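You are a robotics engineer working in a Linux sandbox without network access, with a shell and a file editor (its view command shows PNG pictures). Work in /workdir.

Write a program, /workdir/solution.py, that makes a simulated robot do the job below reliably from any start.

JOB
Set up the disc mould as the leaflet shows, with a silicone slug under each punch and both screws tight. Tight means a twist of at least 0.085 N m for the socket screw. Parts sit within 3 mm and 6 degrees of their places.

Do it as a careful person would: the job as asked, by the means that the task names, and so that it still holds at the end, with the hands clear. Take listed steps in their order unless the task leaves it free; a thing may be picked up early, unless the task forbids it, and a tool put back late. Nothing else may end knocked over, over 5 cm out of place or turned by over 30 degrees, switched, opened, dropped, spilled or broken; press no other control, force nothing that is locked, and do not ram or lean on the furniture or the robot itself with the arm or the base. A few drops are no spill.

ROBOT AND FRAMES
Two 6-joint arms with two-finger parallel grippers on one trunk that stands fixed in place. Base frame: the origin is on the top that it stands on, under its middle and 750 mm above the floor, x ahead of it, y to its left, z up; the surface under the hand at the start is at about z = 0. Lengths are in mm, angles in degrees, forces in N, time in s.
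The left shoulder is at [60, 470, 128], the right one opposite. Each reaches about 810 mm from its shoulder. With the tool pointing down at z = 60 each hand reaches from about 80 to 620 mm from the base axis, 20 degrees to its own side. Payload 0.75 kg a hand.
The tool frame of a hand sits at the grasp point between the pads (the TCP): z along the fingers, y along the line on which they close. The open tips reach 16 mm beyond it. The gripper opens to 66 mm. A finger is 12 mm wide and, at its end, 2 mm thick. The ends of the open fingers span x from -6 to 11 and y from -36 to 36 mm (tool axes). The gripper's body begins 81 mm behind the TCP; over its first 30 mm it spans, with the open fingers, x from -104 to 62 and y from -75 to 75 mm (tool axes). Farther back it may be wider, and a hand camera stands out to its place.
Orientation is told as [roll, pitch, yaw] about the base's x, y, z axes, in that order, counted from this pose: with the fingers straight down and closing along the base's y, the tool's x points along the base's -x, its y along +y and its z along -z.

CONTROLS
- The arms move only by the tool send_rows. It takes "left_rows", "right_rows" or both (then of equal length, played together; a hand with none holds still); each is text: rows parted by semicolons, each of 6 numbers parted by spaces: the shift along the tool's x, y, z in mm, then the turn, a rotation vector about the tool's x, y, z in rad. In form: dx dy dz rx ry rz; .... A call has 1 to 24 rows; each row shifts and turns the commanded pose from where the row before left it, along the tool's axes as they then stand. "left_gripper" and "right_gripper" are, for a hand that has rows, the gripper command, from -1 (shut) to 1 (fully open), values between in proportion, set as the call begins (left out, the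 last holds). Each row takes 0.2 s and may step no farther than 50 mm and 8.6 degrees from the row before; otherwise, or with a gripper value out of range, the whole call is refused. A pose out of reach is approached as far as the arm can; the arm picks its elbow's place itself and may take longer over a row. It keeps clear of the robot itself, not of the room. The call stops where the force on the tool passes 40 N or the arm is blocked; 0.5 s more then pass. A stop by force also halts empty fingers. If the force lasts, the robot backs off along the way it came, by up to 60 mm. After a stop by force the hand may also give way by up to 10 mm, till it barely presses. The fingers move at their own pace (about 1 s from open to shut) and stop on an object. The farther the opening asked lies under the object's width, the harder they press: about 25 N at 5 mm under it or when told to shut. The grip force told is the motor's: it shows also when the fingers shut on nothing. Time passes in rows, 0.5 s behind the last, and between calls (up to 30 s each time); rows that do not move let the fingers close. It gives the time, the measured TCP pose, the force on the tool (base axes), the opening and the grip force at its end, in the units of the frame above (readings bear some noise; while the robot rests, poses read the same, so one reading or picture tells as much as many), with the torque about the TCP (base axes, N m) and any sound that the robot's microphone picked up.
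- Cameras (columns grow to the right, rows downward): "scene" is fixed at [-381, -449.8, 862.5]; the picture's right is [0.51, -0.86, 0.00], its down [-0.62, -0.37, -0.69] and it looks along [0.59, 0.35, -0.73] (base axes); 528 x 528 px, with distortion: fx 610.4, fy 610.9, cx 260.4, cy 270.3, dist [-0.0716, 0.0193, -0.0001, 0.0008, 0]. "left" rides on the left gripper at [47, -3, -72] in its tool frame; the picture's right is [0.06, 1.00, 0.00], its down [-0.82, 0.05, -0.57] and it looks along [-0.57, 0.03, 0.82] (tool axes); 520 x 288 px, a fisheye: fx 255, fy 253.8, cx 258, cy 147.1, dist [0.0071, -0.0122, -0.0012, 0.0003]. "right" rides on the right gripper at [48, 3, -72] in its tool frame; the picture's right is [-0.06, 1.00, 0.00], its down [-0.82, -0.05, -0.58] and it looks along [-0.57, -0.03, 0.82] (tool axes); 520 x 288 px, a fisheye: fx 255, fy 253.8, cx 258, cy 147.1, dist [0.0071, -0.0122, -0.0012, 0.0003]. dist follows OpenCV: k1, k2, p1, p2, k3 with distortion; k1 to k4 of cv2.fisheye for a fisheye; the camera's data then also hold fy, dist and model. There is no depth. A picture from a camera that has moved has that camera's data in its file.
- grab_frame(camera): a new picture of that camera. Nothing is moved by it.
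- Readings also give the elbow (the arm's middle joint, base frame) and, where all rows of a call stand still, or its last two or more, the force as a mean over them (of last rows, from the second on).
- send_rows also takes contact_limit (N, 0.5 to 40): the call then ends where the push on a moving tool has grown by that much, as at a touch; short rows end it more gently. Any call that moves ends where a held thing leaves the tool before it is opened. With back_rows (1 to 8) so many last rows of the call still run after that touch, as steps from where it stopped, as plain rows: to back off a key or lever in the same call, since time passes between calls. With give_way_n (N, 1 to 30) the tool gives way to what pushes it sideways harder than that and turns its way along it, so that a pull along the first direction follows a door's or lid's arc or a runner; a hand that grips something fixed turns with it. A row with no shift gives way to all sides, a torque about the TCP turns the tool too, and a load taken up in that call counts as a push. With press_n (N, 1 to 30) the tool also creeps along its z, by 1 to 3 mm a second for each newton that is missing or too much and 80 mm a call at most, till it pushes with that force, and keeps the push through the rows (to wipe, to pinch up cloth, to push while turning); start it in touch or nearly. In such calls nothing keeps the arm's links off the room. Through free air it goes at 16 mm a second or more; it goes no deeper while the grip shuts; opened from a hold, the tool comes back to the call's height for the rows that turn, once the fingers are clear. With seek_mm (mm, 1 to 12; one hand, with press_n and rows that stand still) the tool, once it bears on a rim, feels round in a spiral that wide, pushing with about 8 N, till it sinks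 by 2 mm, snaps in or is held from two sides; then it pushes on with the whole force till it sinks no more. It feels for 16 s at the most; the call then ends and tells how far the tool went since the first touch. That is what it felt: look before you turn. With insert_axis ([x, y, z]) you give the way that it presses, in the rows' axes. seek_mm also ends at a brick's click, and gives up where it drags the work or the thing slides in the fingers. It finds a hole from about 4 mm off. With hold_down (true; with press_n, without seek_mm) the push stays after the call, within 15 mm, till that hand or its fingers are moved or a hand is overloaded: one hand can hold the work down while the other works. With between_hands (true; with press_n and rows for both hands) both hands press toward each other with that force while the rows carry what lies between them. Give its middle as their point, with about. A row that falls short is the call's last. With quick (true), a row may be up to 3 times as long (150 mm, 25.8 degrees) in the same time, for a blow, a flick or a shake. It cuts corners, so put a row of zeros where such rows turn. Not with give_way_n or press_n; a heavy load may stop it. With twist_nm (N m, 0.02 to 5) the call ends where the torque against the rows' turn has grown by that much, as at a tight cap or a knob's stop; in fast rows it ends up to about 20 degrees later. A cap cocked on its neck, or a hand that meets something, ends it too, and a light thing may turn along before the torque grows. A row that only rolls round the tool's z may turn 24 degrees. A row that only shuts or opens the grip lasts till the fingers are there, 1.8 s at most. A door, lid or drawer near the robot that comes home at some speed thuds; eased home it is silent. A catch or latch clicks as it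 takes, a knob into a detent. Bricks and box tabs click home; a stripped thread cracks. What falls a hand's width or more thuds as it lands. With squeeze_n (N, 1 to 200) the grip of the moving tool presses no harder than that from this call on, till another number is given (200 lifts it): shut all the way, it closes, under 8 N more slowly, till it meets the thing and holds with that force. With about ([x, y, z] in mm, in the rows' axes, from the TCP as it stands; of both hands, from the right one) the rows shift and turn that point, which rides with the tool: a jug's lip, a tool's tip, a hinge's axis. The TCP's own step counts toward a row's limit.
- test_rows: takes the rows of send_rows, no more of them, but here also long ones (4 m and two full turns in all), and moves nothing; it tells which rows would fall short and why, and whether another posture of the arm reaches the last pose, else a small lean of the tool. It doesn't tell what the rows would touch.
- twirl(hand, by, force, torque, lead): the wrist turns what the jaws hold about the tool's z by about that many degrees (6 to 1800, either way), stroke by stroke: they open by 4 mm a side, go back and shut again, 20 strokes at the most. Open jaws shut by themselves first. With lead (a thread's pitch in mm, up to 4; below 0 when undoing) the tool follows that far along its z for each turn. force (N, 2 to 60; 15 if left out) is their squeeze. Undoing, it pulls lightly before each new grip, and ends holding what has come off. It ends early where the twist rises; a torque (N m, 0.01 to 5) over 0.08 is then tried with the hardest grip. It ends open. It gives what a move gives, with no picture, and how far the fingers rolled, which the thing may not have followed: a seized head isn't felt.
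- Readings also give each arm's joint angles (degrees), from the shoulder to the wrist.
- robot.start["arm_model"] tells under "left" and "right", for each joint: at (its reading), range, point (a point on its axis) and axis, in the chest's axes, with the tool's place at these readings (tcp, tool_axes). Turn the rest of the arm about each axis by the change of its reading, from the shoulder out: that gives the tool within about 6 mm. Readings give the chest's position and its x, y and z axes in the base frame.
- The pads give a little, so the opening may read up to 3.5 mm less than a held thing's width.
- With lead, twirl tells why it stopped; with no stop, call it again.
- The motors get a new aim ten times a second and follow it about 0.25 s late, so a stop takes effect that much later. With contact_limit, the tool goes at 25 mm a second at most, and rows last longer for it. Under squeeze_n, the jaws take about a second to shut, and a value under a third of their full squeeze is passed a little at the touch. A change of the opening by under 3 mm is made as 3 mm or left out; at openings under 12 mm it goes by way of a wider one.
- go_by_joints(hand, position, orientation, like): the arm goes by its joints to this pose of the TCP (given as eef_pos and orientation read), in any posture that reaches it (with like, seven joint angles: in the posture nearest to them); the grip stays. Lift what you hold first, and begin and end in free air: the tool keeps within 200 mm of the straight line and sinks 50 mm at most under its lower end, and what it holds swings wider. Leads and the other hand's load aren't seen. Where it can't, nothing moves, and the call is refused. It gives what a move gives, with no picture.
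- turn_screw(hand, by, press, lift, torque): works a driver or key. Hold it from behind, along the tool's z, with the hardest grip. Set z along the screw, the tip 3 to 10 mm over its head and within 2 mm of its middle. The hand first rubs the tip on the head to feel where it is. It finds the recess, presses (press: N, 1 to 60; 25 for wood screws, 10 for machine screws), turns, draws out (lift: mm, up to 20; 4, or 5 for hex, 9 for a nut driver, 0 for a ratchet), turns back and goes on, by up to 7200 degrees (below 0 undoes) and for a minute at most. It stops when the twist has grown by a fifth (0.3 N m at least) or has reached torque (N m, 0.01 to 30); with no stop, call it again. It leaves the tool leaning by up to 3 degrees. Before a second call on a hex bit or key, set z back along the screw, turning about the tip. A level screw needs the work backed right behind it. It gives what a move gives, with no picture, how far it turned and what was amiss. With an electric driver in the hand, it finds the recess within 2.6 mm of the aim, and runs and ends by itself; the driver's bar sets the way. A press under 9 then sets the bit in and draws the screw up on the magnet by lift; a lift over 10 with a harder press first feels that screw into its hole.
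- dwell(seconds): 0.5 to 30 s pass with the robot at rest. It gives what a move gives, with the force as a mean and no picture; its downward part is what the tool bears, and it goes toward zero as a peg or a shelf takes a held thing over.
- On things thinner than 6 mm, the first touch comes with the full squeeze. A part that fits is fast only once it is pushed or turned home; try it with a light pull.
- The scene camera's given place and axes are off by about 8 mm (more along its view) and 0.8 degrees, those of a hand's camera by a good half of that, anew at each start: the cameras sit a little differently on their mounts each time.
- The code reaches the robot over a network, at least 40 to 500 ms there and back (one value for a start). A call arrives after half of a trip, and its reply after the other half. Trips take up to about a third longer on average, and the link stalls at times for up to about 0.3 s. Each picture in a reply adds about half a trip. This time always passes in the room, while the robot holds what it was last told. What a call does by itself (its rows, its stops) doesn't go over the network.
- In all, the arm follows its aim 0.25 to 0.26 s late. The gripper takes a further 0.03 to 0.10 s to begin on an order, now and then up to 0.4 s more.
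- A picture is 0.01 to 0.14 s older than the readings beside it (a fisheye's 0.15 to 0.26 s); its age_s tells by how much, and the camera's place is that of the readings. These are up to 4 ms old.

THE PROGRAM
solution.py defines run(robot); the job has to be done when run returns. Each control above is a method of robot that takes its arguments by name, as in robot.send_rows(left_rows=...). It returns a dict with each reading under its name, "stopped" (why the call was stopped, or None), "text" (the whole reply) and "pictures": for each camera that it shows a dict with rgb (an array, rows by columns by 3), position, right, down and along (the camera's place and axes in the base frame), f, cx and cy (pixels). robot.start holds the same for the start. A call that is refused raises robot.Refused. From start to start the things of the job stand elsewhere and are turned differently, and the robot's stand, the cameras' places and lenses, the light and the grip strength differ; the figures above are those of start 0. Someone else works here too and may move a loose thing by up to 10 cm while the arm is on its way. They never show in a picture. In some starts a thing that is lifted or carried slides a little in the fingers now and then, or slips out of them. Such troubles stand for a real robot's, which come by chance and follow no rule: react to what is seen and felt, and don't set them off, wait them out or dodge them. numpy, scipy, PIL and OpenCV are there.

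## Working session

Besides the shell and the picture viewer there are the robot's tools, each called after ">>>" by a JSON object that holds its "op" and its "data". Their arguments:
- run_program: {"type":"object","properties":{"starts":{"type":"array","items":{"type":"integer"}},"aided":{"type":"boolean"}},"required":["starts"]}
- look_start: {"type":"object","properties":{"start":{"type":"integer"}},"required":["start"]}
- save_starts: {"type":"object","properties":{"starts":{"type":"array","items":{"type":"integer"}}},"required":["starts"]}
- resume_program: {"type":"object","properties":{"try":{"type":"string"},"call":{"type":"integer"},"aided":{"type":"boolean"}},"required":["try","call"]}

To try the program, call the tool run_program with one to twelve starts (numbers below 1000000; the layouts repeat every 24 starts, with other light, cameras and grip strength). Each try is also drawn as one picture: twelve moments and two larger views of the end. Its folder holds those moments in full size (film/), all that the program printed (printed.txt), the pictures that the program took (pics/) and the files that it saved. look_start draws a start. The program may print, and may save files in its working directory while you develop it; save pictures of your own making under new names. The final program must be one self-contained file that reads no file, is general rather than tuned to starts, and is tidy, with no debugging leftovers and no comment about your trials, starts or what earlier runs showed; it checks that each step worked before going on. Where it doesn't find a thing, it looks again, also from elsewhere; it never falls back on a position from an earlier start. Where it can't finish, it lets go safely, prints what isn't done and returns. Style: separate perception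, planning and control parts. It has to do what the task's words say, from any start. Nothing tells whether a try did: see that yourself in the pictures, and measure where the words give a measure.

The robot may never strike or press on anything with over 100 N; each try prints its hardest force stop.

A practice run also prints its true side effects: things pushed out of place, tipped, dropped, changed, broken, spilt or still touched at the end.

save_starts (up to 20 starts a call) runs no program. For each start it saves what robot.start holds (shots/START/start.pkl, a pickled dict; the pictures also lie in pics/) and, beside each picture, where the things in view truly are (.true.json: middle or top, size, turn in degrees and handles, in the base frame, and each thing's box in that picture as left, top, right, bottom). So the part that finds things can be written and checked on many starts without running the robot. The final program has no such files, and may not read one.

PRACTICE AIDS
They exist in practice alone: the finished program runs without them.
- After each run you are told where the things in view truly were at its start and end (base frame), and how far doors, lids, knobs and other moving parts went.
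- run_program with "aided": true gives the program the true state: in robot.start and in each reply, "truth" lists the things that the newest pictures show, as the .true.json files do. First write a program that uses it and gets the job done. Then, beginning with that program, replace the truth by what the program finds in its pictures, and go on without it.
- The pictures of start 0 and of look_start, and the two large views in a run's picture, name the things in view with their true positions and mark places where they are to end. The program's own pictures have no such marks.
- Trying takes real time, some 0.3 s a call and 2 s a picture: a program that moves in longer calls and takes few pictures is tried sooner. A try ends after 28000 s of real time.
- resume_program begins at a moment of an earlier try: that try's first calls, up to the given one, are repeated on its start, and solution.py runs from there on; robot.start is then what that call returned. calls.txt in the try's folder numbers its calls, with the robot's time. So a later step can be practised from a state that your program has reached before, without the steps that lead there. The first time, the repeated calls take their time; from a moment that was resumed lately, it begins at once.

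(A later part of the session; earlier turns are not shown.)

>>> {"op": "run_program", "data": {"starts": [77,78,79,80,81,82,83,84,85,86,87,88], "aided": false}}

```text
start 77: the program ran to its end; ended at 1595 s after 1180 calls; force stops 0; side effects: none; picture: runs/039_start77/film.png
truly, at the start (base frame, mm): mould bolster middle [213.0, -67.0, 14.0], turned -90.0 degrees; cavity insert middle [22.0, 91.0, 20.0], turned -124.0 degrees; silicone slug middle [145.0, -238.0, 6.0], turned -62.0 degrees; brass punch middle [103.0, -121.0, 14.0], turned -52.0 degrees; cavity insert middle [-11.0, 182.0, 20.0], turned -65.0 degrees; silicone slug middle [220.0, -193.0, 6.0], turned -94.0 degrees; brass punch middle [134.0, -293.0, 14.0], turned -110.0 degrees; cavity insert middle [52.0, 248.0, 20.0], turned -63.0 degrees; silicone slug middle [242.0, -278.0, 6.0], turned -123.0 degrees; brass punch middle [82.0, -339.0, 14.0], turned -85.0 degrees; retainer plate middle [160.0, 132.0, 6.0], turned -77.0 degrees; press plate middle [295.0, 213.0, 6.0], turned -68.0 degrees; guide pillar middle [295.0, -250.0, 44.0], turned -88.0 degrees; guide pillar middle [297.0, -300.0, 44.0], turned -88.0 degrees; stem thermometer middle [299.0, -358.0, 28.0], turned -88.0 degrees; socket screw middle [292.0, -160.0, 26.0], turned -88.0 degrees
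truly, at the end (base frame, mm): mould bolster middle [213.0, -67.0, 14.0], turned -90.0 degrees; retainer plate middle [213.0, -55.0, 34.0], turned -91.0 degrees; press plate middle [213.0, -54.0, 74.0], turned -90.0 degrees; guide pillar middle [227.0, 13.0, 50.0], turned -73.0 degrees; guide pillar middle [200.0, -123.0, 50.0], turned -57.0 degrees; stem thermometer middle [213.0, -154.0, 34.0], turned -43.0 degrees; pin holder middle [296.0, -260.0, 13.0], turned -88.0 degrees; leaflet middle [500.0, -109.0, 133.0], turned -80.0 degrees; key rest middle [4.0, -189.0, 8.0], turned -103.0 degrees; hex key middle [9.0, -170.0, 19.0], turned -103.0 degrees
The mould is set up.

start 78: the program ran to its end; ended at 2364 s after 1689 calls; force stops 0; side effects: none; picture: runs/039_start78/film.png
truly, at the start (base frame, mm): mould bolster middle [151.0, -43.0, 14.0], turned -76.0 degrees; cavity insert middle [30.0, 108.0, 20.0], turned -91.0 degrees; silicone slug middle [338.0, -135.0, 6.0], turned -58.0 degrees; brass punch middle [60.0, -122.0, 14.0], turned -88.0 degrees; cavity insert middle [6.0, 183.0, 20.0], turned -85.0 degrees; silicone slug middle [144.0, -320.0, 6.0], turned -81.0 degrees; brass punch middle [35.0, -184.0, 14.0], turned -62.0 degrees; cavity insert middle [50.0, 257.0, 20.0], turned -87.0 degrees; silicone slug middle [98.0, -313.0, 6.0], turned -109.0 degrees; brass punch middle [250.0, -286.0, 14.0], turned -67.0 degrees; retainer plate middle [158.0, 181.0, 6.0], turned -71.0 degrees; press plate middle [287.0, 124.0, 6.0], turned -100.0 degrees; guide pillar middle [330.0, -286.0, 44.0], turned -91.0 degrees; guide pillar middle [329.0, -336.0, 44.0], turned -91.0 degrees; stem thermometer middle [328.0,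 -394.0, 28.0], turned -91.0 degrees; socket screw middle [332.0, -196.0, 26.0], turned -91.0 degrees
truly, at the end (base frame, mm): mould bolster middle [151.0, -41.0, 14.0], turned -77.0 degrees; retainer plate middle [148.0, -30.0, 34.0], turned -76.0 degrees; press plate middle [149.0, -30.0, 74.0], turned -77.0 degrees; guide pillar middle [145.0, 39.0, 50.0], turned -74.0 degrees; guide pillar middle [152.0, -99.0, 50.0], turned -76.0 degrees; stem thermometer middle [172.0, -126.0, 34.0], turned -1.0 degrees; pin holder middle [330.0, -296.0, 13.0], turned -91.0 degrees; key rest middle [29.0, -312.0, 8.0], turned -72.0 degrees; hex key middle [23.0, -293.0, 19.0], turned -72.0 degrees; stock carton middle [547.0, 411.0, 50.0], turned -93.0 degrees; leaflet middle [496.0, -66.0, 133.0], turned -97.0 degrees
The mould is set up.

start 79: the program ran to its end; ended at 1647 s after 1178 calls; force stops 0; side effects: none; picture: runs/039_start79/film.png
truly, at the start (base frame, mm): mould bolster middle [140.0, -82.0, 14.0], turned -120.0 degrees; cavity insert middle [14.0, 95.0, 20.0], turned -124.0 degrees; silicone slug middle [254.0, -186.0, 6.0], turned -66.0 degrees; brass punch middle [248.0, -231.0, 14.0], turned -86.0 degrees; cavity insert middle [46.0, 185.0, 20.0], turned -81.0 degrees; silicone slug middle [152.0, -228.0, 6.0], turned -79.0 degrees; cavity insert middle [38.0, 246.0, 20.0], turned -102.0 degrees; silicone slug middle [150.0, -272.0, 6.0], turned -85.0 degrees; brass punch middle [113.0, -343.0, 14.0], turned -99.0 degrees; retainer plate middle [130.0, 151.0, 6.0], turned -104.0 degrees; press plate middle [233.0, 231.0, 6.0], turned -99.0 degrees; guide pillar middle [312.0, -306.0, 44.0], turned -88.0 degrees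; guide pillar middle [314.0, -356.0, 44.0], turned -88.0 degrees; stem thermometer middle [316.0, -414.0, 28.0], turned -88.0 degrees; socket screw middle [308.0, -216.0, 26.0], turned -88.0 degrees; socket screw middle [310.0, -258.0, 26.0], turned -88.0 degrees
truly, at the end (base frame, mm): mould bolster middle [140.0, -81.0, 14.0], turned -120.0 degrees; cavity insert middle [164.0, -40.0, 30.0], turned -154.0 degrees; cavity insert middle [128.0, -102.0, 30.0], turned -66.0 degrees; cavity insert middle [146.0, -71.0, 30.0], turned -103.0 degrees; retainer plate middle [146.0, -71.0, 34.0], turned -120.0 degrees; press plate middle [146.0, -72.0, 74.0], turned -120.0 degrees; guide pillar middle [191.0, -18.0, 50.0], turned -88.0 degrees; guide pillar middle [100.0, -124.0, 50.0], turned -74.0 degrees; stem thermometer middle [97.0, -157.0, 34.0], turned -44.0 degrees; socket screw middle [123.0, -136.0, 33.0], turned -80.0 degrees; pin holder middle [312.0, -316.0, 13.0], turned -88.0 degrees; key rest middle [43.0, -282.0, 8.0], turned -80.0 degrees; hex key middle [39.0, -262.0, 19.0], turned -80.0 degrees; leaflet middle [442.0, 72.0, 133.0], turned -80.0 degrees; stock carton middle [547.0, 411.0, 50.0], turned -93.0 degrees
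The mould is set up.

start 80: the program ran to its end; ended at 1681 s after 1129 calls; force stops 0; side effects: none; picture: runs/039_start80/film.png
truly, at the start (base frame, mm): mould bolster middle [166.0, 29.0, 14.0], turned -88.0 degrees; cavity insert middle [72.0, 83.0, 20.0], turned -127.0 degrees; silicone slug middle [159.0, -158.0, 6.0], turned -95.0 degrees; brass punch middle [117.0, -122.0, 14.0], turned -71.0 degrees; cavity insert middle [67.0, 200.0, 20.0], turned -122.0 degrees; silicone slug middle [141.0, -219.0, 6.0], turned -97.0 degrees; brass punch middle [196.0, -113.0, 14.0], turned -75.0 degrees; cavity insert middle [59.0, 322.0, 20.0], turned -52.0 degrees; silicone slug middle [95.0, -170.0, 6.0], turned -93.0 degrees; brass punch middle [99.0, -269.0, 14.0], turned -71.0 degrees; retainer plate middle [135.0, 280.0, 6.0], turned -94.0 degrees; press plate middle [252.0, 267.0, 6.0], turned -92.0 degrees; guide pillar middle [297.0, -271.0, 44.0], turned -91.0 degrees; guide pillar middle [296.0, -321.0, 44.0], turned -91.0 degrees; stem thermometer middle [295.0, -379.0, 28.0], turned -91.0 degrees; socket screw middle [298.0, -181.0, 26.0], turned -91.0 degrees
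truly, at the end (base frame, mm): mould bolster middle [166.0, 30.0, 14.0], turned -87.0 degrees; cavity insert middle [167.0, 6.0, 30.0], turned -108.0 degrees; cavity insert middle [166.0, 41.0, 30.0], turned -101.0 degrees; cavity insert middle [164.0, 77.0, 30.0], turned -29.0 degrees; retainer plate middle [166.0, 41.0, 34.0], turned -87.0 degrees; press plate middle [166.0, 43.0, 74.0], turned -88.0 degrees; guide pillar middle [156.0, -27.0, 50.0], turned -76.0 degrees; guide pillar middle [176.0, 110.0, 50.0], turned -58.0 degrees; stem thermometer middle [169.0, -57.0, 34.0], turned -31.0 degrees; pin holder middle [297.0, -281.0, 13.0], turned -91.0 degrees; leaflet middle [469.0, 126.0, 133.0], turned -78.0 degrees; key rest middle [17.0, -166.0, 8.0], turned -104.0 degrees; stock carton middle [547.0, 461.0, 50.0], turned -93.0 degrees; hex key middle [22.0, -146.0, 19.0], turned -104.0 degrees
The mould is set up.

start 81: the program ran to its end; ended at 677 s after 422 calls; force stops 0; side effects: none; picture: runs/039_start81/film.png
truly, at the start (base frame, mm): mould bolster middle [165.0, -73.0, 14.0], turned -124.0 degrees; cavity insert middle [67.0, 128.0, 20.0], turned -96.0 degrees; silicone slug middle [301.0, -155.0, 6.0], turned -110.0 degrees; brass punch middle [151.0, -212.0, 14.0], turned -89.0 degrees; cavity insert middle [-4.0, 205.0, 20.0], turned -111.0 degrees; silicone slug middle [134.0, -317.0, 6.0], turned -121.0 degrees; brass punch middle [43.0, -307.0, 14.0], turned -78.0 degrees; cavity insert middle [49.0, 290.0, 20.0], turned -100.0 degrees; silicone slug middle [200.0, -240.0, 6.0], turned -98.0 degrees; brass punch middle [122.0, -262.0, 14.0], turned -101.0 degrees; retainer plate middle [151.0,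 209.0, 6.0], turned -107.0 degrees; press plate middle [259.0, 199.0, 6.0], turned -102.0 degrees; guide pillar middle [279.0, -335.0, 44.0], turned -87.0 degrees; guide pillar middle [282.0, -385.0, 44.0], turned -87.0 degrees; stem thermometer middle [285.0, -443.0, 28.0], turned -87.0 degrees; socket screw middle [274.0, -245.0, 26.0], turned -87.0 degrees
truly, at the end (base frame, mm): mould bolster middle [165.0, -73.0, 14.0], turned -124.0 degrees; cavity insert middle [192.0, -33.0, 30.0], turned -101.0 degrees; silicone slug middle [301.0, -155.0, 6.0], turned -110.0 degrees; brass punch middle [151.0, -212.0, 14.0], turned -89.0 degrees; cavity insert middle [152.0, -93.0, 30.0], turned -161.0 degrees; silicone slug middle [134.0, -317.0, 6.0], turned -121.0 degrees; brass punch middle [43.0, -307.0, 14.0], turned -78.0 degrees; cavity insert middle [173.0, -63.0, 30.0], turned -107.0 degrees; silicone slug middle [200.0, -240.0, 6.0], turned -98.0 degrees; brass punch middle [122.0, -262.0, 14.0], turned -101.0 degrees; retainer plate middle [173.0, -63.0, 34.0], turned -124.0 degrees; press plate middle [259.0, 199.0, 6.0], turned -102.0 degrees; guide pillar middle [279.0, -335.0, 44.0], turned -87.0 degrees; guide pillar middle [282.0, -385.0, 44.0], turned -87.0 degrees; stem thermometer middle [285.0, -443.0, 28.0], turned -87.0 degrees; socket screw middle [200.0, 0.0, 36.0], turned 46.0 degrees
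Stopped: no grasp suits the screw.
Not done: set in the screw at (56.0, 13.0); start the screw at (56.0, 13.0); tighten the screw at (56.0, 13.0); tighten the screw at (-80.0, -13.0); set in the slug at (-48.0, 0.0); set in the slug at (-12.0, 0.0); set in the slug at (24.0, 0.0); set in the punch at (-48.0, 0.0); set in the punch at (-12.0, 0.0); set in the punch at (24.0, 0.0); set in the pillar at (-80.0, 13.0); set in the pillar at (56.0, -13.0); set in the press plate at (-12.0, 0.0); set in the thermometer at (88.0, 0.0).

start 82: the program ran to its end; ended at 1841 s after 1116 calls; force stops 0; side effects: none; picture: runs/039_start82/film.png
truly, at the start (base frame, mm): mould bolster middle [165.0, -27.0, 14.0], turned -94.0 degrees; cavity insert middle [83.0, 37.0, 20.0], turned -94.0 degrees; silicone slug middle [108.0, -243.0, 6.0], turned -56.0 degrees; brass punch middle [77.0, -150.0, 14.0], turned -115.0 degrees; cavity insert middle [78.0, 195.0, 20.0], turned -130.0 degrees; silicone slug middle [214.0, -180.0, 6.0], turned -64.0 degrees; brass punch middle [162.0, -187.0, 14.0], turned -100.0 degrees; cavity insert middle [20.0, 269.0, 20.0], turned -74.0 degrees; silicone slug middle [195.0, -268.0, 6.0], turned -64.0 degrees; brass punch middle [1.0, -274.0, 14.0], turned -73.0 degrees; retainer plate middle [151.0, 174.0, 6.0], turned -85.0 degrees; press plate middle [271.0, 194.0, 6.0], turned -88.0 degrees; guide pillar middle [282.0, -322.0, 44.0], turned -88.0 degrees; guide pillar middle [284.0, -372.0, 44.0], turned -88.0 degrees; stem thermometer middle [286.0, -430.0, 28.0], turned -88.0 degrees; socket screw middle [279.0, -232.0, 26.0], turned -88.0 degrees
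truly, at the end (base frame, mm): mould bolster middle [165.0, -27.0, 14.0], turned -94.0 degrees; retainer plate middle [166.0, -15.0, 34.0], turned -94.0 degrees; press plate middle [166.0, -15.0, 74.0], turned -94.0 degrees; guide pillar middle [183.0, 52.0, 50.0], turned -78.0 degrees; guide pillar middle [148.0, -82.0, 50.0], turned -34.0 degrees; stem thermometer middle [160.0, -114.0, 34.0], turned -18.0 degrees; socket screw middle [175.0, -83.0, 33.0], turned -99.0 degrees; pin holder middle [282.0, -332.0, 13.0], turned -88.0 degrees; key rest middle [59.0, -307.0, 8.0], turned -92.0 degrees; hex key middle [60.0, -287.0, 19.0], turned -92.0 degrees; stock carton middle [547.0, 411.0, 50.0], turned -93.0 degrees; leaflet middle [430.0, -54.0, 133.0], turned -92.0 degrees
The mould is set up.

start 83: the program ran to its end; ended at 1410 s after 1149 calls; force stops 0; side effects: none; picture: runs/039_start83/film.png
truly, at the start (base frame, mm): mould bolster middle [202.0, -65.0, 14.0], turned -92.0 degrees; cavity insert middle [47.0, 83.0, 20.0], turned -129.0 degrees; silicone slug middle [120.0, -201.0, 6.0], turned -53.0 degrees; brass punch middle [106.0, -148.0, 14.0], turned -97.0 degrees; cavity insert middle [86.0, 200.0, 20.0], turned -91.0 degrees; silicone slug middle [197.0, -199.0, 6.0], turned -88.0 degrees; brass punch middle [-1.0, -187.0, 14.0], turned -95.0 degrees; cavity insert middle [32.0, 212.0, 20.0], turned -72.0 degrees; silicone slug middle [159.0, -374.0, 6.0], turned -64.0 degrees; brass punch middle [241.0, -280.0, 14.0], turned -84.0 degrees; retainer plate middle [149.0, 133.0, 6.0], turned -94.0 degrees; press plate middle [277.0, 134.0, 6.0], turned -116.0 degrees; guide pillar middle [310.0, -247.0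, 44.0], turned -80.0 degrees; guide pillar middle [318.0, -296.0, 44.0], turned -80.0 degrees; stem thermometer middle [328.0, -354.0, 28.0], turned -80.0 degrees; socket screw middle [295.0, -158.0, 26.0], turned -80.0 degrees
truly, at the end (base frame, mm): mould bolster middle [202.0, -65.0, 14.0], turned -92.0 degrees; cavity insert middle [204.0, -17.0, 30.0], turned -60.0 degrees; retainer plate middle [203.0, -53.0, 34.0], turned -92.0 degrees; press plate middle [203.0, -53.0, 74.0], turned -92.0 degrees; guide pillar middle [218.0, 15.0, 50.0], turned -67.0 degrees; guide pillar middle [188.0, -121.0, 50.0], turned -36.0 degrees; stem thermometer middle [199.0, -153.0, 34.0], turned -22.0 degrees; pin holder middle [312.0, -257.0, 13.0], turned -80.0 degrees; hex key middle [33.0, -308.0, 19.0], turned -117.0 degrees; key rest middle [24.0, -326.0, 8.0], turned -117.0 degrees; stock carton middle [547.0, 411.0, 50.0], turned -93.0 degrees; leaflet middle [497.0, -111.0, 133.0], turned -89.0 degrees
The mould is set up.

start 84: the program ran to its end; ended at 1640 s after 1135 calls; force stops 0; side effects: none; picture: runs/039_start84/film.png
truly, at the start (base frame, mm): mould bolster middle [138.0, -34.0, 14.0], turned -104.0 degrees; cavity insert middle [-60.0, 71.0, 20.0], turned -113.0 degrees; silicone slug middle [120.0, -169.0, 6.0], turned -79.0 degrees; brass punch middle [39.0, -102.0, 14.0], turned -74.0 degrees; cavity insert middle [2.0, 92.0, 20.0], turned -120.0 degrees; silicone slug middle [65.0, -262.0, 6.0], turned -74.0 degrees; brass punch middle [216.0, -216.0, 14.0], turned -82.0 degrees; cavity insert middle [-61.0, 254.0, 20.0], turned -91.0 degrees; silicone slug middle [230.0, -306.0, 6.0], turned -92.0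 degrees; brass punch middle [43.0, -218.0, 14.0], turned -69.0 degrees; retainer plate middle [75.0, 256.0, 6.0], turned -89.0 degrees; press plate middle [185.0, 195.0, 6.0], turned -73.0 degrees; guide pillar middle [275.0, -145.0, 44.0], turned -95.0 degrees; guide pillar middle [271.0, -195.0, 44.0], turned -95.0 degrees; stem thermometer middle [266.0, -253.0, 28.0], turned -95.0 degrees; socket screw middle [283.0, -55.0, 26.0], turned -95.0 degrees
truly, at the end (base frame, mm): mould bolster middle [139.0, -34.0, 14.0], turned -104.0 degrees; retainer plate middle [141.0, -23.0, 34.0], turned -104.0 degrees; press plate middle [141.0, -22.0, 74.0], turned -104.0 degrees; guide pillar middle [170.0, 40.0, 50.0], turned -91.0 degrees; guide pillar middle [113.0, -86.0, 50.0], turned -93.0 degrees; stem thermometer middle [118.0, -119.0, 34.0], turned -109.0 degrees; pin holder middle [274.0, -155.0, 13.0], turned -95.0 degrees; stock carton middle [497.0, 461.0, 50.0], turned -93.0 degrees; leaflet middle [450.0, -104.0, 133.0], turned -98.0 degrees; key rest middle [-35.0, -221.0, 8.0], turned -81.0 degrees; hex key middle [-39.0, -202.0, 19.0], turned -81.0 degrees
The mould is set up.

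start 85: the program ran to its end; ended at 1710 s after 1321 calls; force stops 0; side effects: none; picture: runs/039_start85/film.png
truly, at the start (base frame, mm): mould bolster middle [150.0, -20.0, 14.0], turned -114.0 degrees; cavity insert middle [28.0, 109.0, 20.0], turned -67.0 degrees; silicone slug middle [293.0, -98.0, 6.0], turned -81.0 degrees; brass punch middle [44.0, -88.0, 14.0], turned -92.0 degrees; cavity insert middle [-12.0, 171.0, 20.0], turned -117.0 degrees; silicone slug middle [234.0, -234.0, 6.0], turned -95.0 degrees; brass punch middle [77.0, -255.0, 14.0], turned -93.0 degrees; cavity insert middle [115.0, 337.0, 20.0], turned -126.0 degrees; silicone slug middle [147.0, -164.0, 6.0], turned -111.0 degrees; brass punch middle [116.0, -301.0, 14.0], turned -68.0 degrees; retainer plate middle [127.0, 214.0, 6.0], turned -101.0 degrees; press plate middle [223.0, 227.0, 6.0], turned -85.0 degrees; guide pillar middle [290.0, -266.0, 44.0], turned -94.0 degrees; guide pillar middle [286.0, -316.0, 44.0], turned -94.0 degrees; stem thermometer middle [281.0, -374.0, 28.0], turned -94.0 degrees; socket screw middle [297.0, -177.0, 26.0], turned -94.0 degrees
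truly, at the end (base frame, mm): mould bolster middle [150.0, -20.0, 14.0], turned -114.0 degrees; cavity insert middle [140.0, -42.0, 30.0], turned -98.0 degrees; retainer plate middle [155.0, -10.0, 34.0], turned -114.0 degrees; press plate middle [155.0, -10.0, 74.0], turned -114.0 degrees; guide pillar middle [194.0, 47.0, 50.0], turned -99.0 degrees; guide pillar middle [115.0, -66.0, 50.0], turned -75.0 degrees; stem thermometer middle [113.0, -99.0, 34.0], turned -73.0 degrees; socket screw middle [139.0, -76.0, 33.0], turned -76.0 degrees; pin holder middle [289.0, -276.0, 13.0], turned -94.0 degrees; key rest middle [12.0, -215.0, 8.0], turned -103.0 degrees; hex key middle [17.0, -195.0, 19.0], turned -103.0 degrees; leaflet middle [454.0, 81.0, 133.0], turned -83.0 degrees
The mould is set up.

start 86: the program ran to its end; ended at 1765 s after 1375 calls; force stops 0; side effects: none; picture: runs/039_start86/film.png
truly, at the start (base frame, mm): mould bolster middle [178.0, -20.0, 14.0], turned -81.0 degrees; cavity insert middle [106.0, 121.0, 20.0], turned -57.0 degrees; silicone slug middle [204.0, -228.0, 6.0], turned -68.0 degrees; brass punch middle [8.0, -124.0, 14.0], turned -78.0 degrees; cavity insert middle [84.0, 184.0, 20.0], turned -72.0 degrees; silicone slug middle [128.0, -181.0, 6.0], turned -94.0 degrees; brass punch middle [185.0, -171.0, 14.0], turned -115.0 degrees; cavity insert middle [6.0, 279.0, 20.0], turned -99.0 degrees; silicone slug middle [120.0, -321.0, 6.0], turned -69.0 degrees; brass punch middle [142.0, -232.0, 14.0], turned -92.0 degrees; retainer plate middle [187.0, 195.0, 6.0], turned -82.0 degrees; press plate middle [313.0, 82.0, 6.0], turned -57.0 degrees; guide pillar middle [277.0, -214.0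, 44.0], turned -96.0 degrees; guide pillar middle [272.0, -264.0, 44.0], turned -96.0 degrees; stem thermometer middle [266.0, -322.0, 28.0], turned -96.0 degrees; socket screw middle [286.0, -125.0, 26.0], turned -96.0 degrees
truly, at the end (base frame, mm): mould bolster middle [179.0, -20.0, 14.0], turned -81.0 degrees; retainer plate middle [177.0, -9.0, 34.0], turned -81.0 degrees; press plate middle [176.0, -8.0, 74.0], turned -81.0 degrees; guide pillar middle [179.0, 61.0, 50.0], turned -67.0 degrees; guide pillar middle [174.0, -77.0, 50.0], turned -72.0 degrees; stem thermometer middle [193.0, -106.0, 34.0], turned -70.0 degrees; pin holder middle [276.0, -224.0, 13.0], turned -96.0 degrees; leaflet middle [495.0, -169.0, 133.0], turned -91.0 degrees; key rest middle [44.0, -228.0, 8.0], turned -109.0 degrees; hex key middle [51.0, -209.0, 19.0], turned -109.0 degrees
The mould is set up.

start 87: the program ran to its end; ended at 2441 s after 1502 calls; force stops 0; side effects: none; picture: runs/039_start87/film.png
truly, at the start (base frame, mm): mould bolster middle [111.0, -19.0, 14.0], turned -92.0 degrees; cavity insert middle [4.0, 131.0, 20.0], turned -103.0 degrees; silicone slug middle [162.0, -186.0, 6.0], turned -66.0 degrees; brass punch middle [-3.0, -159.0, 14.0], turned -87.0 degrees; cavity insert middle [31.0, 220.0, 20.0], turned -61.0 degrees; silicone slug middle [122.0, -243.0, 6.0], turned -107.0 degrees; brass punch middle [74.0, -215.0, 14.0], turned -84.0 degrees; cavity insert middle [-56.0, 181.0, 20.0], turned -124.0 degrees; silicone slug middle [64.0, -294.0, 6.0], turned -98.0 degrees; brass punch middle [109.0, -340.0, 14.0], turned -72.0 degrees; retainer plate middle [152.0, 207.0, 6.0], turned -101.0 degrees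; press plate middle [250.0, 226.0, 6.0], turned -91.0 degrees; guide pillar middle [227.0, -220.0, 44.0], turned -84.0 degrees; guide pillar middle [233.0, -269.0, 44.0], turned -84.0 degrees; stem thermometer middle [239.0, -327.0, 28.0], turned -84.0 degrees; socket screw middle [218.0, -130.0, 26.0], turned -84.0 degrees
truly, at the end (base frame, mm): mould bolster middle [111.0, -18.0, 14.0], turned -92.0 degrees; retainer plate middle [112.0, -7.0, 34.0], turned -93.0 degrees; press plate middle [112.0, -7.0, 74.0], turned -93.0 degrees; guide pillar middle [128.0, 61.0, 50.0], turned -70.0 degrees; guide pillar middle [96.0, -73.0, 50.0], turned -54.0 degrees; stem thermometer middle [107.0, -105.0, 34.0], turned -118.0 degrees; socket screw middle [122.0, -74.0, 33.0], turned -92.0 degrees; pin holder middle [228.0, -230.0, 13.0], turned -84.0 degrees; stock carton middle [497.0, 461.0, 50.0], turned -93.0 degrees; key rest middle [-5.0, -294.0, 8.0], turned -65.0 degrees; hex key middle [-13.0, -276.0, 19.0], turned -65.0 degrees; leaflet middle [440.0, 47.0, 133.0], turned -93.0 degrees
The mould is set up.

start 88: the program ran to its end; ended at 1750 s after 1121 calls; force stops 0; side effects: none; picture: runs/039_start88/film.png
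truly, at the start (base frame, mm): mould bolster middle [209.0, 2.0, 14.0], turned -79.0 degrees; cavity insert middle [9.0, 98.0, 20.0], turned -102.0 degrees; silicone slug middle [197.0, -195.0, 6.0], turned -104.0 degrees; brass punch middle [29.0, -103.0, 14.0], turned -80.0 degrees; cavity insert middle [39.0, 185.0, 20.0], turned -119.0 degrees; silicone slug middle [189.0, -234.0, 6.0], turned -118.0 degrees; brass punch middle [127.0, -169.0, 14.0], turned -84.0 degrees; cavity insert middle [141.0, 330.0, 20.0], turned -78.0 degrees; silicone slug middle [240.0, -178.0, 6.0], turned -81.0 degrees; brass punch middle [137.0, -336.0, 14.0], turned -61.0 degrees; retainer plate middle [116.0, 159.0, 6.0], turned -89.0 degrees; press plate middle [283.0, 241.0, 6.0], turned -121.0 degrees; guide pillar middle [298.0, -167.0, 44.0], turned -90.0 degrees; guide pillar middle [298.0, -217.0, 44.0], turned -90.0 degrees; stem thermometer middle [298.0, -275.0, 28.0], turned -90.0 degrees; socket screw middle [298.0, -77.0, 26.0], turned -90.0 degrees
truly, at the end (base frame, mm): mould bolster middle [210.0, 2.0, 14.0], turned -80.0 degrees; retainer plate middle [208.0, 14.0, 34.0], turned -80.0 degrees; press plate middle [208.0, 15.0, 74.0], turned -80.0 degrees; guide pillar middle [207.0, -55.0, 50.0], turned -64.0 degrees; guide pillar middle [208.0, 83.0, 50.0], turned -76.0 degrees; stem thermometer middle [226.0, -84.0, 34.0], turned -35.0 degrees; pin holder middle [298.0, -177.0, 13.0], turned -90.0 degrees; key rest middle [57.0, -249.0, 8.0], turned -64.0 degrees; hex key middle [48.0, -231.0, 19.0], turned -64.0 degrees; stock carton middle [547.0, 461.0, 50.0], turned -93.0 degrees; leaflet middle [495.0, 54.0, 133.0], turned -81.0 degrees
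The mould is set up.
```

```bash
cd /workdir; cmp solution.py tmp/final_a.py && echo same; ls runs/039_start81 runs/039_start81/film; ls runs/039_start81/pics | tail -30; tail -5 runs/039_start81/calls.txt; cat runs/039_start81/printed.txt | cut -c1-300
```

```text
same
runs/039_start81:
calls.txt
film
film.png
pics
printed.txt
solution.py

runs/039_start81/film:
00_0s.png
01_24s.png
02_45s.png
03_91s.png
04_116s.png
05_178s.png
06_235s.png
07_293s.png
08_365s.png
09_453s.png
10_572s.png
11_677s.png
344_right.json
344_right.png
349_right.json
349_right.png
351_right.json
351_right.png
359_right.json
359_right.png
362_right.json
362_right.png
364_right.json
364_right.png
390_right.json
390_right.png
405_right.json
405_right.png
408_right.json
408_right.png
411_right.json
411_right.png
414_right.json
414_right.png
422_right.json
422_right.png
426_right.json
426_right.png
429_right.json
429_right.png
433_right.json
433_right.png
418 662.1 s send_rows
419 672.1 s send_rows
420 673.1 s send_rows
421 673.9 s go_by_joints
422 677.3 s send_rows
Stopped: no grasp suits the screw.
Not done: set in the screw at (56.0, 13.0); start the screw at (56.0, 13.0); tighten the screw at (56.0, 13.0); tighten the screw at (-80.0, -13.0); set in the slug at (-48.0, 0.0); set in the slug at (-12.0, 0.0); set in the slug at (24.0, 0.0); set in the punch at (-48.0, 0.0); set in the punch at
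```

View /workdir/runs/039_start81/film.png

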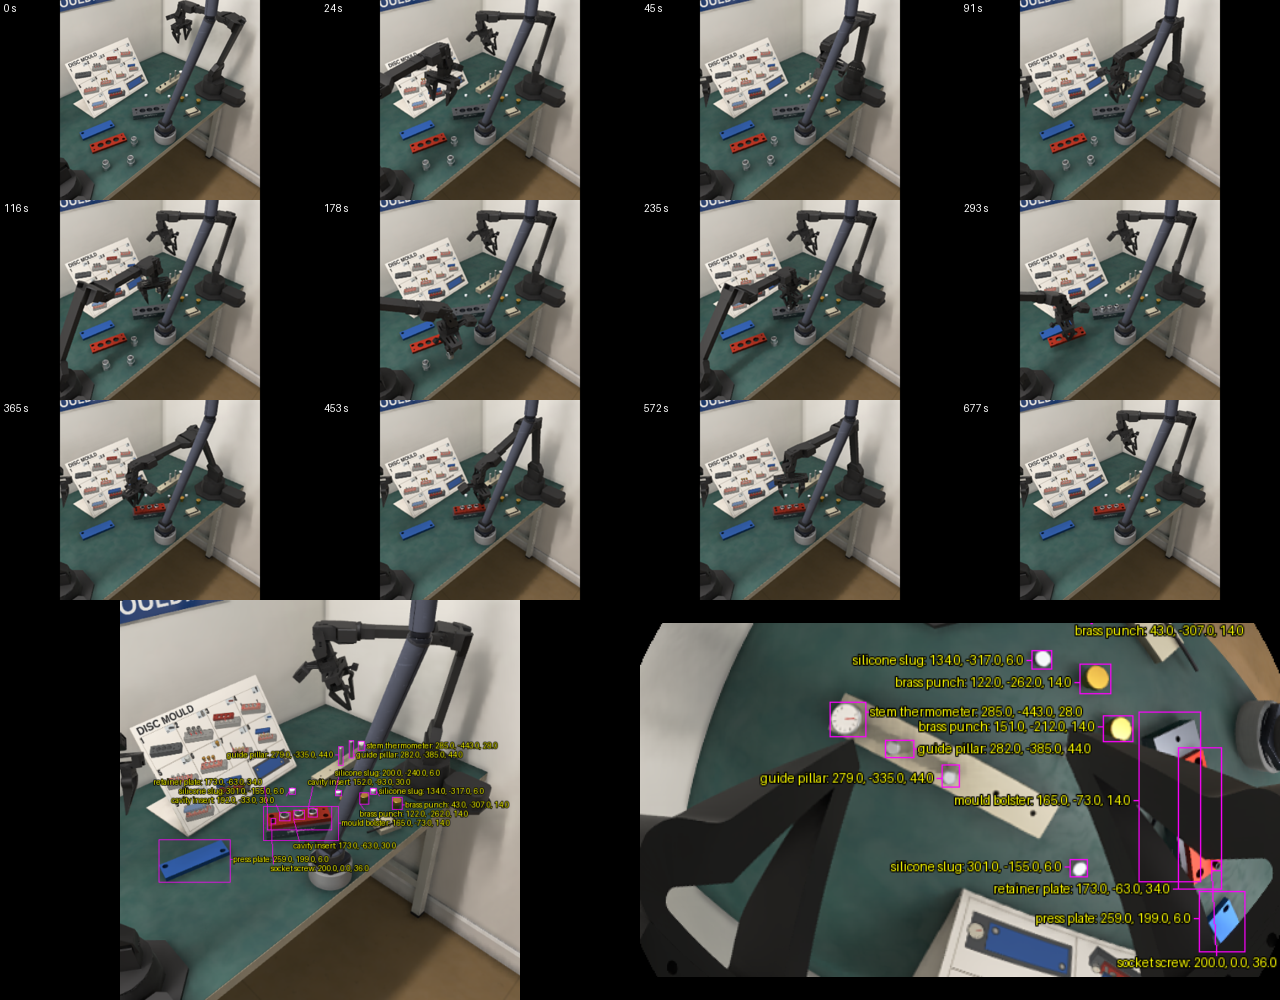

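```bash
cd /workdir; cat > tmp/mont.py <<'E'
import sys,glob,cv2,numpy as np
run=sys.argv[1];a,b=map(int,sys.argv[2].split('-'));cols=int(sys.argv[3]) if len(sys.argv)>3 else 3
fs=[f for f in sorted(glob.glob('/workdir/runs/%s/pics/*.png'%run),key=lambda f:int(f.split('/')[-1].split('_')[0])) if a<=int(f.split('/')[-1].split('_')[0])<=b and 'scene' not in f]
ims=[]
for f in fs:
    im=cv2.imread(f);cv2.putText(im,f.split('/')[-1][:-4],(5,18),0,0.6,(0,255,255),2);ims.append(im)
while len(ims)%cols: ims.append(0*ims[0])
cv2.imwrite('/workdir/tmp/v.png',np.vstack([np.hstack(ims[k:k+cols]) for k in range(0,len(ims),cols)]));print(len(fs))
E
python tmp/mont.py 039_start81 340-440; cat runs/039_start81/pics/433_right.json
```

```text
15
{"position": [91.6, -18.3, 200.8], "right": [0.6222, 0.7829, -0.0036], "down": [0.6516, -0.5154, 0.5566], "along": [0.4338, -0.3486, -0.8308], "f": 255.0, "cx": 258.0, "cy": 147.1, "fy": 253.8, "dist": [0.0071, -0.0122, -0.0012, 0.0003], "model": "fisheye", "age_s": 0.22}
```

View /workdir/tmp/v.png

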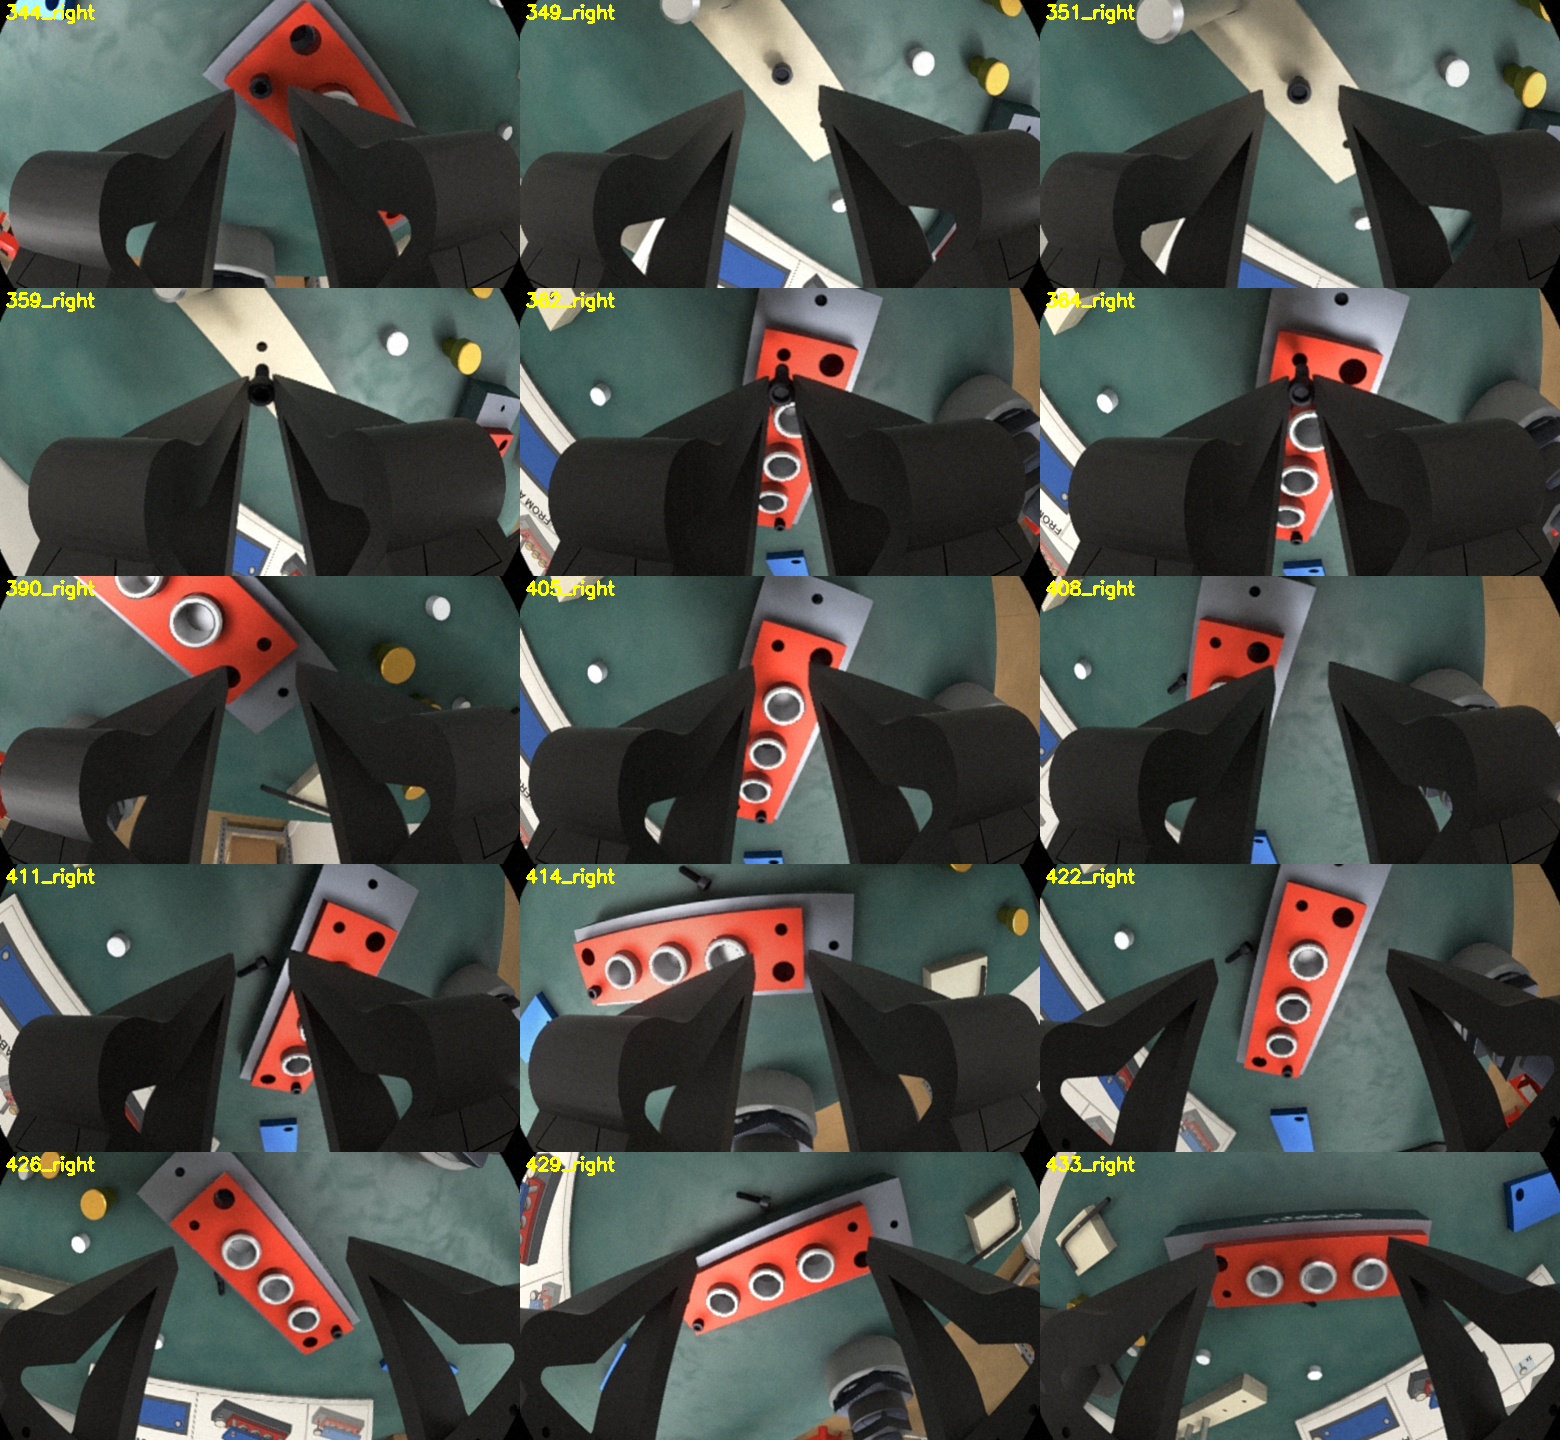

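```bash
cd /workdir; sed -n 305,422p runs/039_start81/calls.txt | awk '{printf "%s:%s:%s ", $1,$2,substr($4,1,4)} END{print ""}'; cat runs/039_start81/pics/364_right.json; echo; cat runs/039_start81/pics/390_right.json; echo; grep -h -A32 "== set in the screw at (56" runs/038_start66/notes.txt | cut -c1-170
```

```text
305:408.7:send 306:410.5:send 307:413.7:send 308:414.9:send 309:415.0:grab 310:416.7:send 311:418.4:send 312:419.2:go_b 313:424.0:send 314:424.1:grab 315:425.5:send 316:425.6:grab 317:427.1:send 318:427.9:send 319:428.7:send 320:429.5:send 321:430.7:send 322:432.7:send 323:432.8:grab 324:433.9:go_b 325:436.3:send 326:436.4:grab 327:437.9:send 328:438.0:grab 329:439.2:send 330:440.0:send 331:440.8:send 332:441.5:send 333:442.3:send 334:443.1:send 335:443.9:send 336:444.7:send 337:445.5:send 338:446.3:send 339:447.1:send 340:447.9:send 341:448.7:send 342:449.5:send 343:450.3:send 344:451.1:send 345:451.9:send 346:452.7:send 347:453.5:send 348:454.5:send 349:456.3:send 350:457.1:send 351:457.9:go_b 352:462.5:send 353:462.6:grab 354:464.8:send 355:465.6:go_b 356:466.4:send 357:467.1:send 358:467.9:send 359:468.7:send 360:469.5:send 361:470.7:send 362:471.9:send 363:472.7:send 364:474.7:send 365:475.6:go_b 366:479.9:send 367:480.0:grab 368:481.0:go_b 369:482.6:send 370:482.7:grab 371:483.7:go_b 372:485.5:send 373:485.6:grab 374:486.5:go_b 375:489.7:send 376:489.8:grab 377:491.5:send 378:493.5:send 379:494.3:go_b 380:497.5:send 381:499.7:send 382:500.6:go_b 383:502.8:send 384:502.8:grab 385:503.7:go_b 386:506.5:send 387:506.6:grab 388:507.4:go_b 389:511.4:send 390:511.5:grab 391:512.4:go_b 392:517.8:send 393:518.6:send 394:518.6:grab 395:535.6:send 396:537.2:send 397:547.9:send 398:548.9:send 399:559.9:send 400:560.9:send 401:571.6:send 402:572.6:send 403:583.1:send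 404:584.1:send 405:594.5:send 406:595.5:send 407:605.5:send 408:606.5:send 409:616.6:send 410:617.6:send 411:627.8:send 412:628.8:send 413:639.0:send 414:640.0:send 415:650.0:send 416:651.0:send 417:661.1:send 418:662.1:send 419:672.1:send 420:673.1:send 421:673.9:go_b 422:677.3:send 
{"position": [125.1, -165.7, 158.4], "right": [-0.9193, 0.3933, 0.0084], "down": [0.3276, 0.7534, 0.5701], "along": [0.218, 0.5269, -0.8215], "f": 255.0, "cx": 258.0, "cy": 147.1, "fy": 253.8, "dist": [0.0071, -0.0122, -0.0012, 0.0003], "model": "fisheye", "age_s": 0.2}
{"position": [186.1, -117.5, 164.9], "right": [0.2105, -0.9773, -0.0208], "down": [-0.7867, -0.1821, 0.5899], "along": [-0.5803, -0.1079, -0.8072], "f": 255.0, "cx": 258.0, "cy": 147.1, "fy": 253.8, "dist": [0.0071, -0.0122, -0.0012, 0.0003], "model": "fisheye", "age_s": 0.22}
 364 == set in the screw at (56.0, 13.0) 
 366  take screw right 0 60 [ 242.66 -216.74   13.  ] 0
 370   group rack 0.86 0.28 [-0.64  0.71 -0.17 -0.18 -0.21 -0.11]
 370   spare screw 0.85 0.71 [ 0.11  0.13  0.01 -0.02 -0.   -0.  ]
 372   spare screw 0.80 0.68 [-0.33 -0.32  0.03  0.02 -0.01 -0.  ]
 378   shut 8.4 25.6 [-0.44  0.3   0.11]
 380   held 0.75 0.64 [-0.53 -0.26 -0.17  0.78 -0.1  -0.  ] slid 0.77 [-0.19 -0.18 -0.89  1.31 -0.36 -0.01] 8.4 
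 383   held 0.72 0.64 [-0.43 -0.22 -0.23  0.91 -0.49 -0.  ] slid 0.75 [-0.04 -0.14 -1.25  1.41 -0.72 -0.  ] 8.4 
 383   group bolster 0.91 0.24 [ 0.36  0.12  0.07 -0.04  0.2   0.11]
 383   target 0.96 0.26 [0.07 0.01 0.01]
 385   held 0.70 0.64 [-0.4  -0.28 -0.2   0.72  0.14 -0.  ] slid 0.68 [  3.12  -0.07  -0.97   1.66 -10.    -0.  ] 8.4 
 385   group bolster 0.92 0.21 [ 0.15 -0.02 -0.13 -0.02  0.22 -0.04]
 385   target 0.96 0.23 [0.04 0.01 0.02]
 385   peck (0, 0) [ 0.25  1.6  10.07 -0.48  0.28  0.05]
 386      gap 10.1 miss 0.3 down 3.0 lag -inf [0.03 1.18 7.37] 3.7
 387      gap 7.4 miss 0.4 down 3.0 lag -0.4 [0.02 0.63 4.  ] 2.7
 388      gap 4.0 miss 0.2 down 1.7 lag -2.6 [-0.37 -0.56 -0.23] 0.4
 389      gap -0.2 miss 0.6 down 1.7 lag -0.9 [-0.27 -0.57 -0.33] 3.3
 390      gap -0.3 miss 0.6 down 1.7 lag 0.3 [-0.17 -0.77 -0.83] 2.3
 391      gap -0.8 miss 0.6 down 1.7 lag -1.1 [-0.5  -1.37 -3.89] 1.3
 398      sunk 3.1 lag 5.3 14.2
 398   sunk to 27.1
 401 == start the screw at (56.0, 13.0) 
 401  turn right 192.80806674482054 -47.191933255179464
 405   group bolster 0.79 0.65 [ 0.15  0.07 -0.26 -0.49  0.08  0.06]
 405   screw 0.75 0.69 [-0.35  0.07  0.05] 26.0 []
 412   stroke 21.0 {} 8.4 [ 0.59  0.22 -0.73] 25.9 8.0 [-0.33  0.58 -0.59] turned 240 None
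 423   stroke 21.0 {} 7.6 [0.81 0.28 0.24] 26.3 7.6 [-0.53  0.59 -0.42] turned 240 None
 430   stroke 21.0 {} 7.6 [1.12 0.43 0.61] 26.7 7.6 [-0.66  0.81  0.04] turned 240 None
 438   stroke 21.0 {} 8.4 [-0.31  0.07 -0.72] 25.7 8.0 [ 0.09  0.03 -0.38] turned 240 None
 442   group bolster 0.80 0.53 [ 0.17  0.15 -0.26 -0.38  0.03  0.01]
 442   screw 0.78 0.67 [-0.27  0.02 -0.16] 23.33333333333333 []
 443 == tighten the screw at (56.0, 13.0) 
```

```bash
cd /workdir; ls runs/039_start81/pics | tr '\n' ' ' | tail -c 900; python - <<'E'
import cv2,numpy as np,glob
fs=sorted(glob.glob('/workdir/runs/039_start81/pics/*right.png'),key=lambda f:int(f.split('/')[-1].split('_')[0]))
ns=[int(f.split('/')[-1].split('_')[0]) for f in fs];print(ns[-24:])
sel=[f for f,n in zip(fs,ns) if 255<=n<=364]
ims=[]
for f in sel:
    im=cv2.imread(f)[40:140,210:310];im=cv2.resize(im,None,fx=3.5,fy=3.5,interpolation=cv2.INTER_CUBIC);im=(255*(im/255.)**0.6).astype(np.uint8);cv2.putText(im,f.split('/')[-1][:-4],(5,18),0,0.6,(0,255,255),2);ims.append(im)
while len(ims)%4: ims.append(0*ims[0])
cv2.imwrite('/workdir/tmp/v.png',np.vstack([np.hstack(ims[k:k+4]) for k in range(0,len(ims),4)]))
E
```

```text
ft.json 190_left.png 198_left.json 198_left.png 201_left.json 201_left.png 203_left.json 203_left.png 225_left.json 225_left.png 229_left.json 229_left.png 231_left.json 231_left.png 240_left.json 240_left.png 243_left.json 243_left.png 246_left.json 246_left.png 266_left.json 266_left.png 273_right.json 273_right.png 275_right.json 275_right.png 282_right.json 282_right.png 285_right.json 285_right.png 287_right.json 287_right.png 311_right.json 311_right.png 344_right.json 344_right.png 349_right.json 349_right.png 351_right.json 351_right.png 359_right.json 359_right.png 362_right.json 362_right.png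 364_right.json 364_right.png 390_right.json 390_right.png 405_right.json 405_right.png 408_right.json 408_right.png 411_right.json 411_right.png 414_right.json 414_right.png 422_right.json 422_right.png 426_right.json 426_right.png 429_right.json 429_right.png 433_right.json 433_right.png [72, 75, 81, 273, 275, 282, 285, 287, 311, 344, 349, 351, 359, 362, 364, 390, 405, 408, 411, 414, 422, 426, 429, 433]
```

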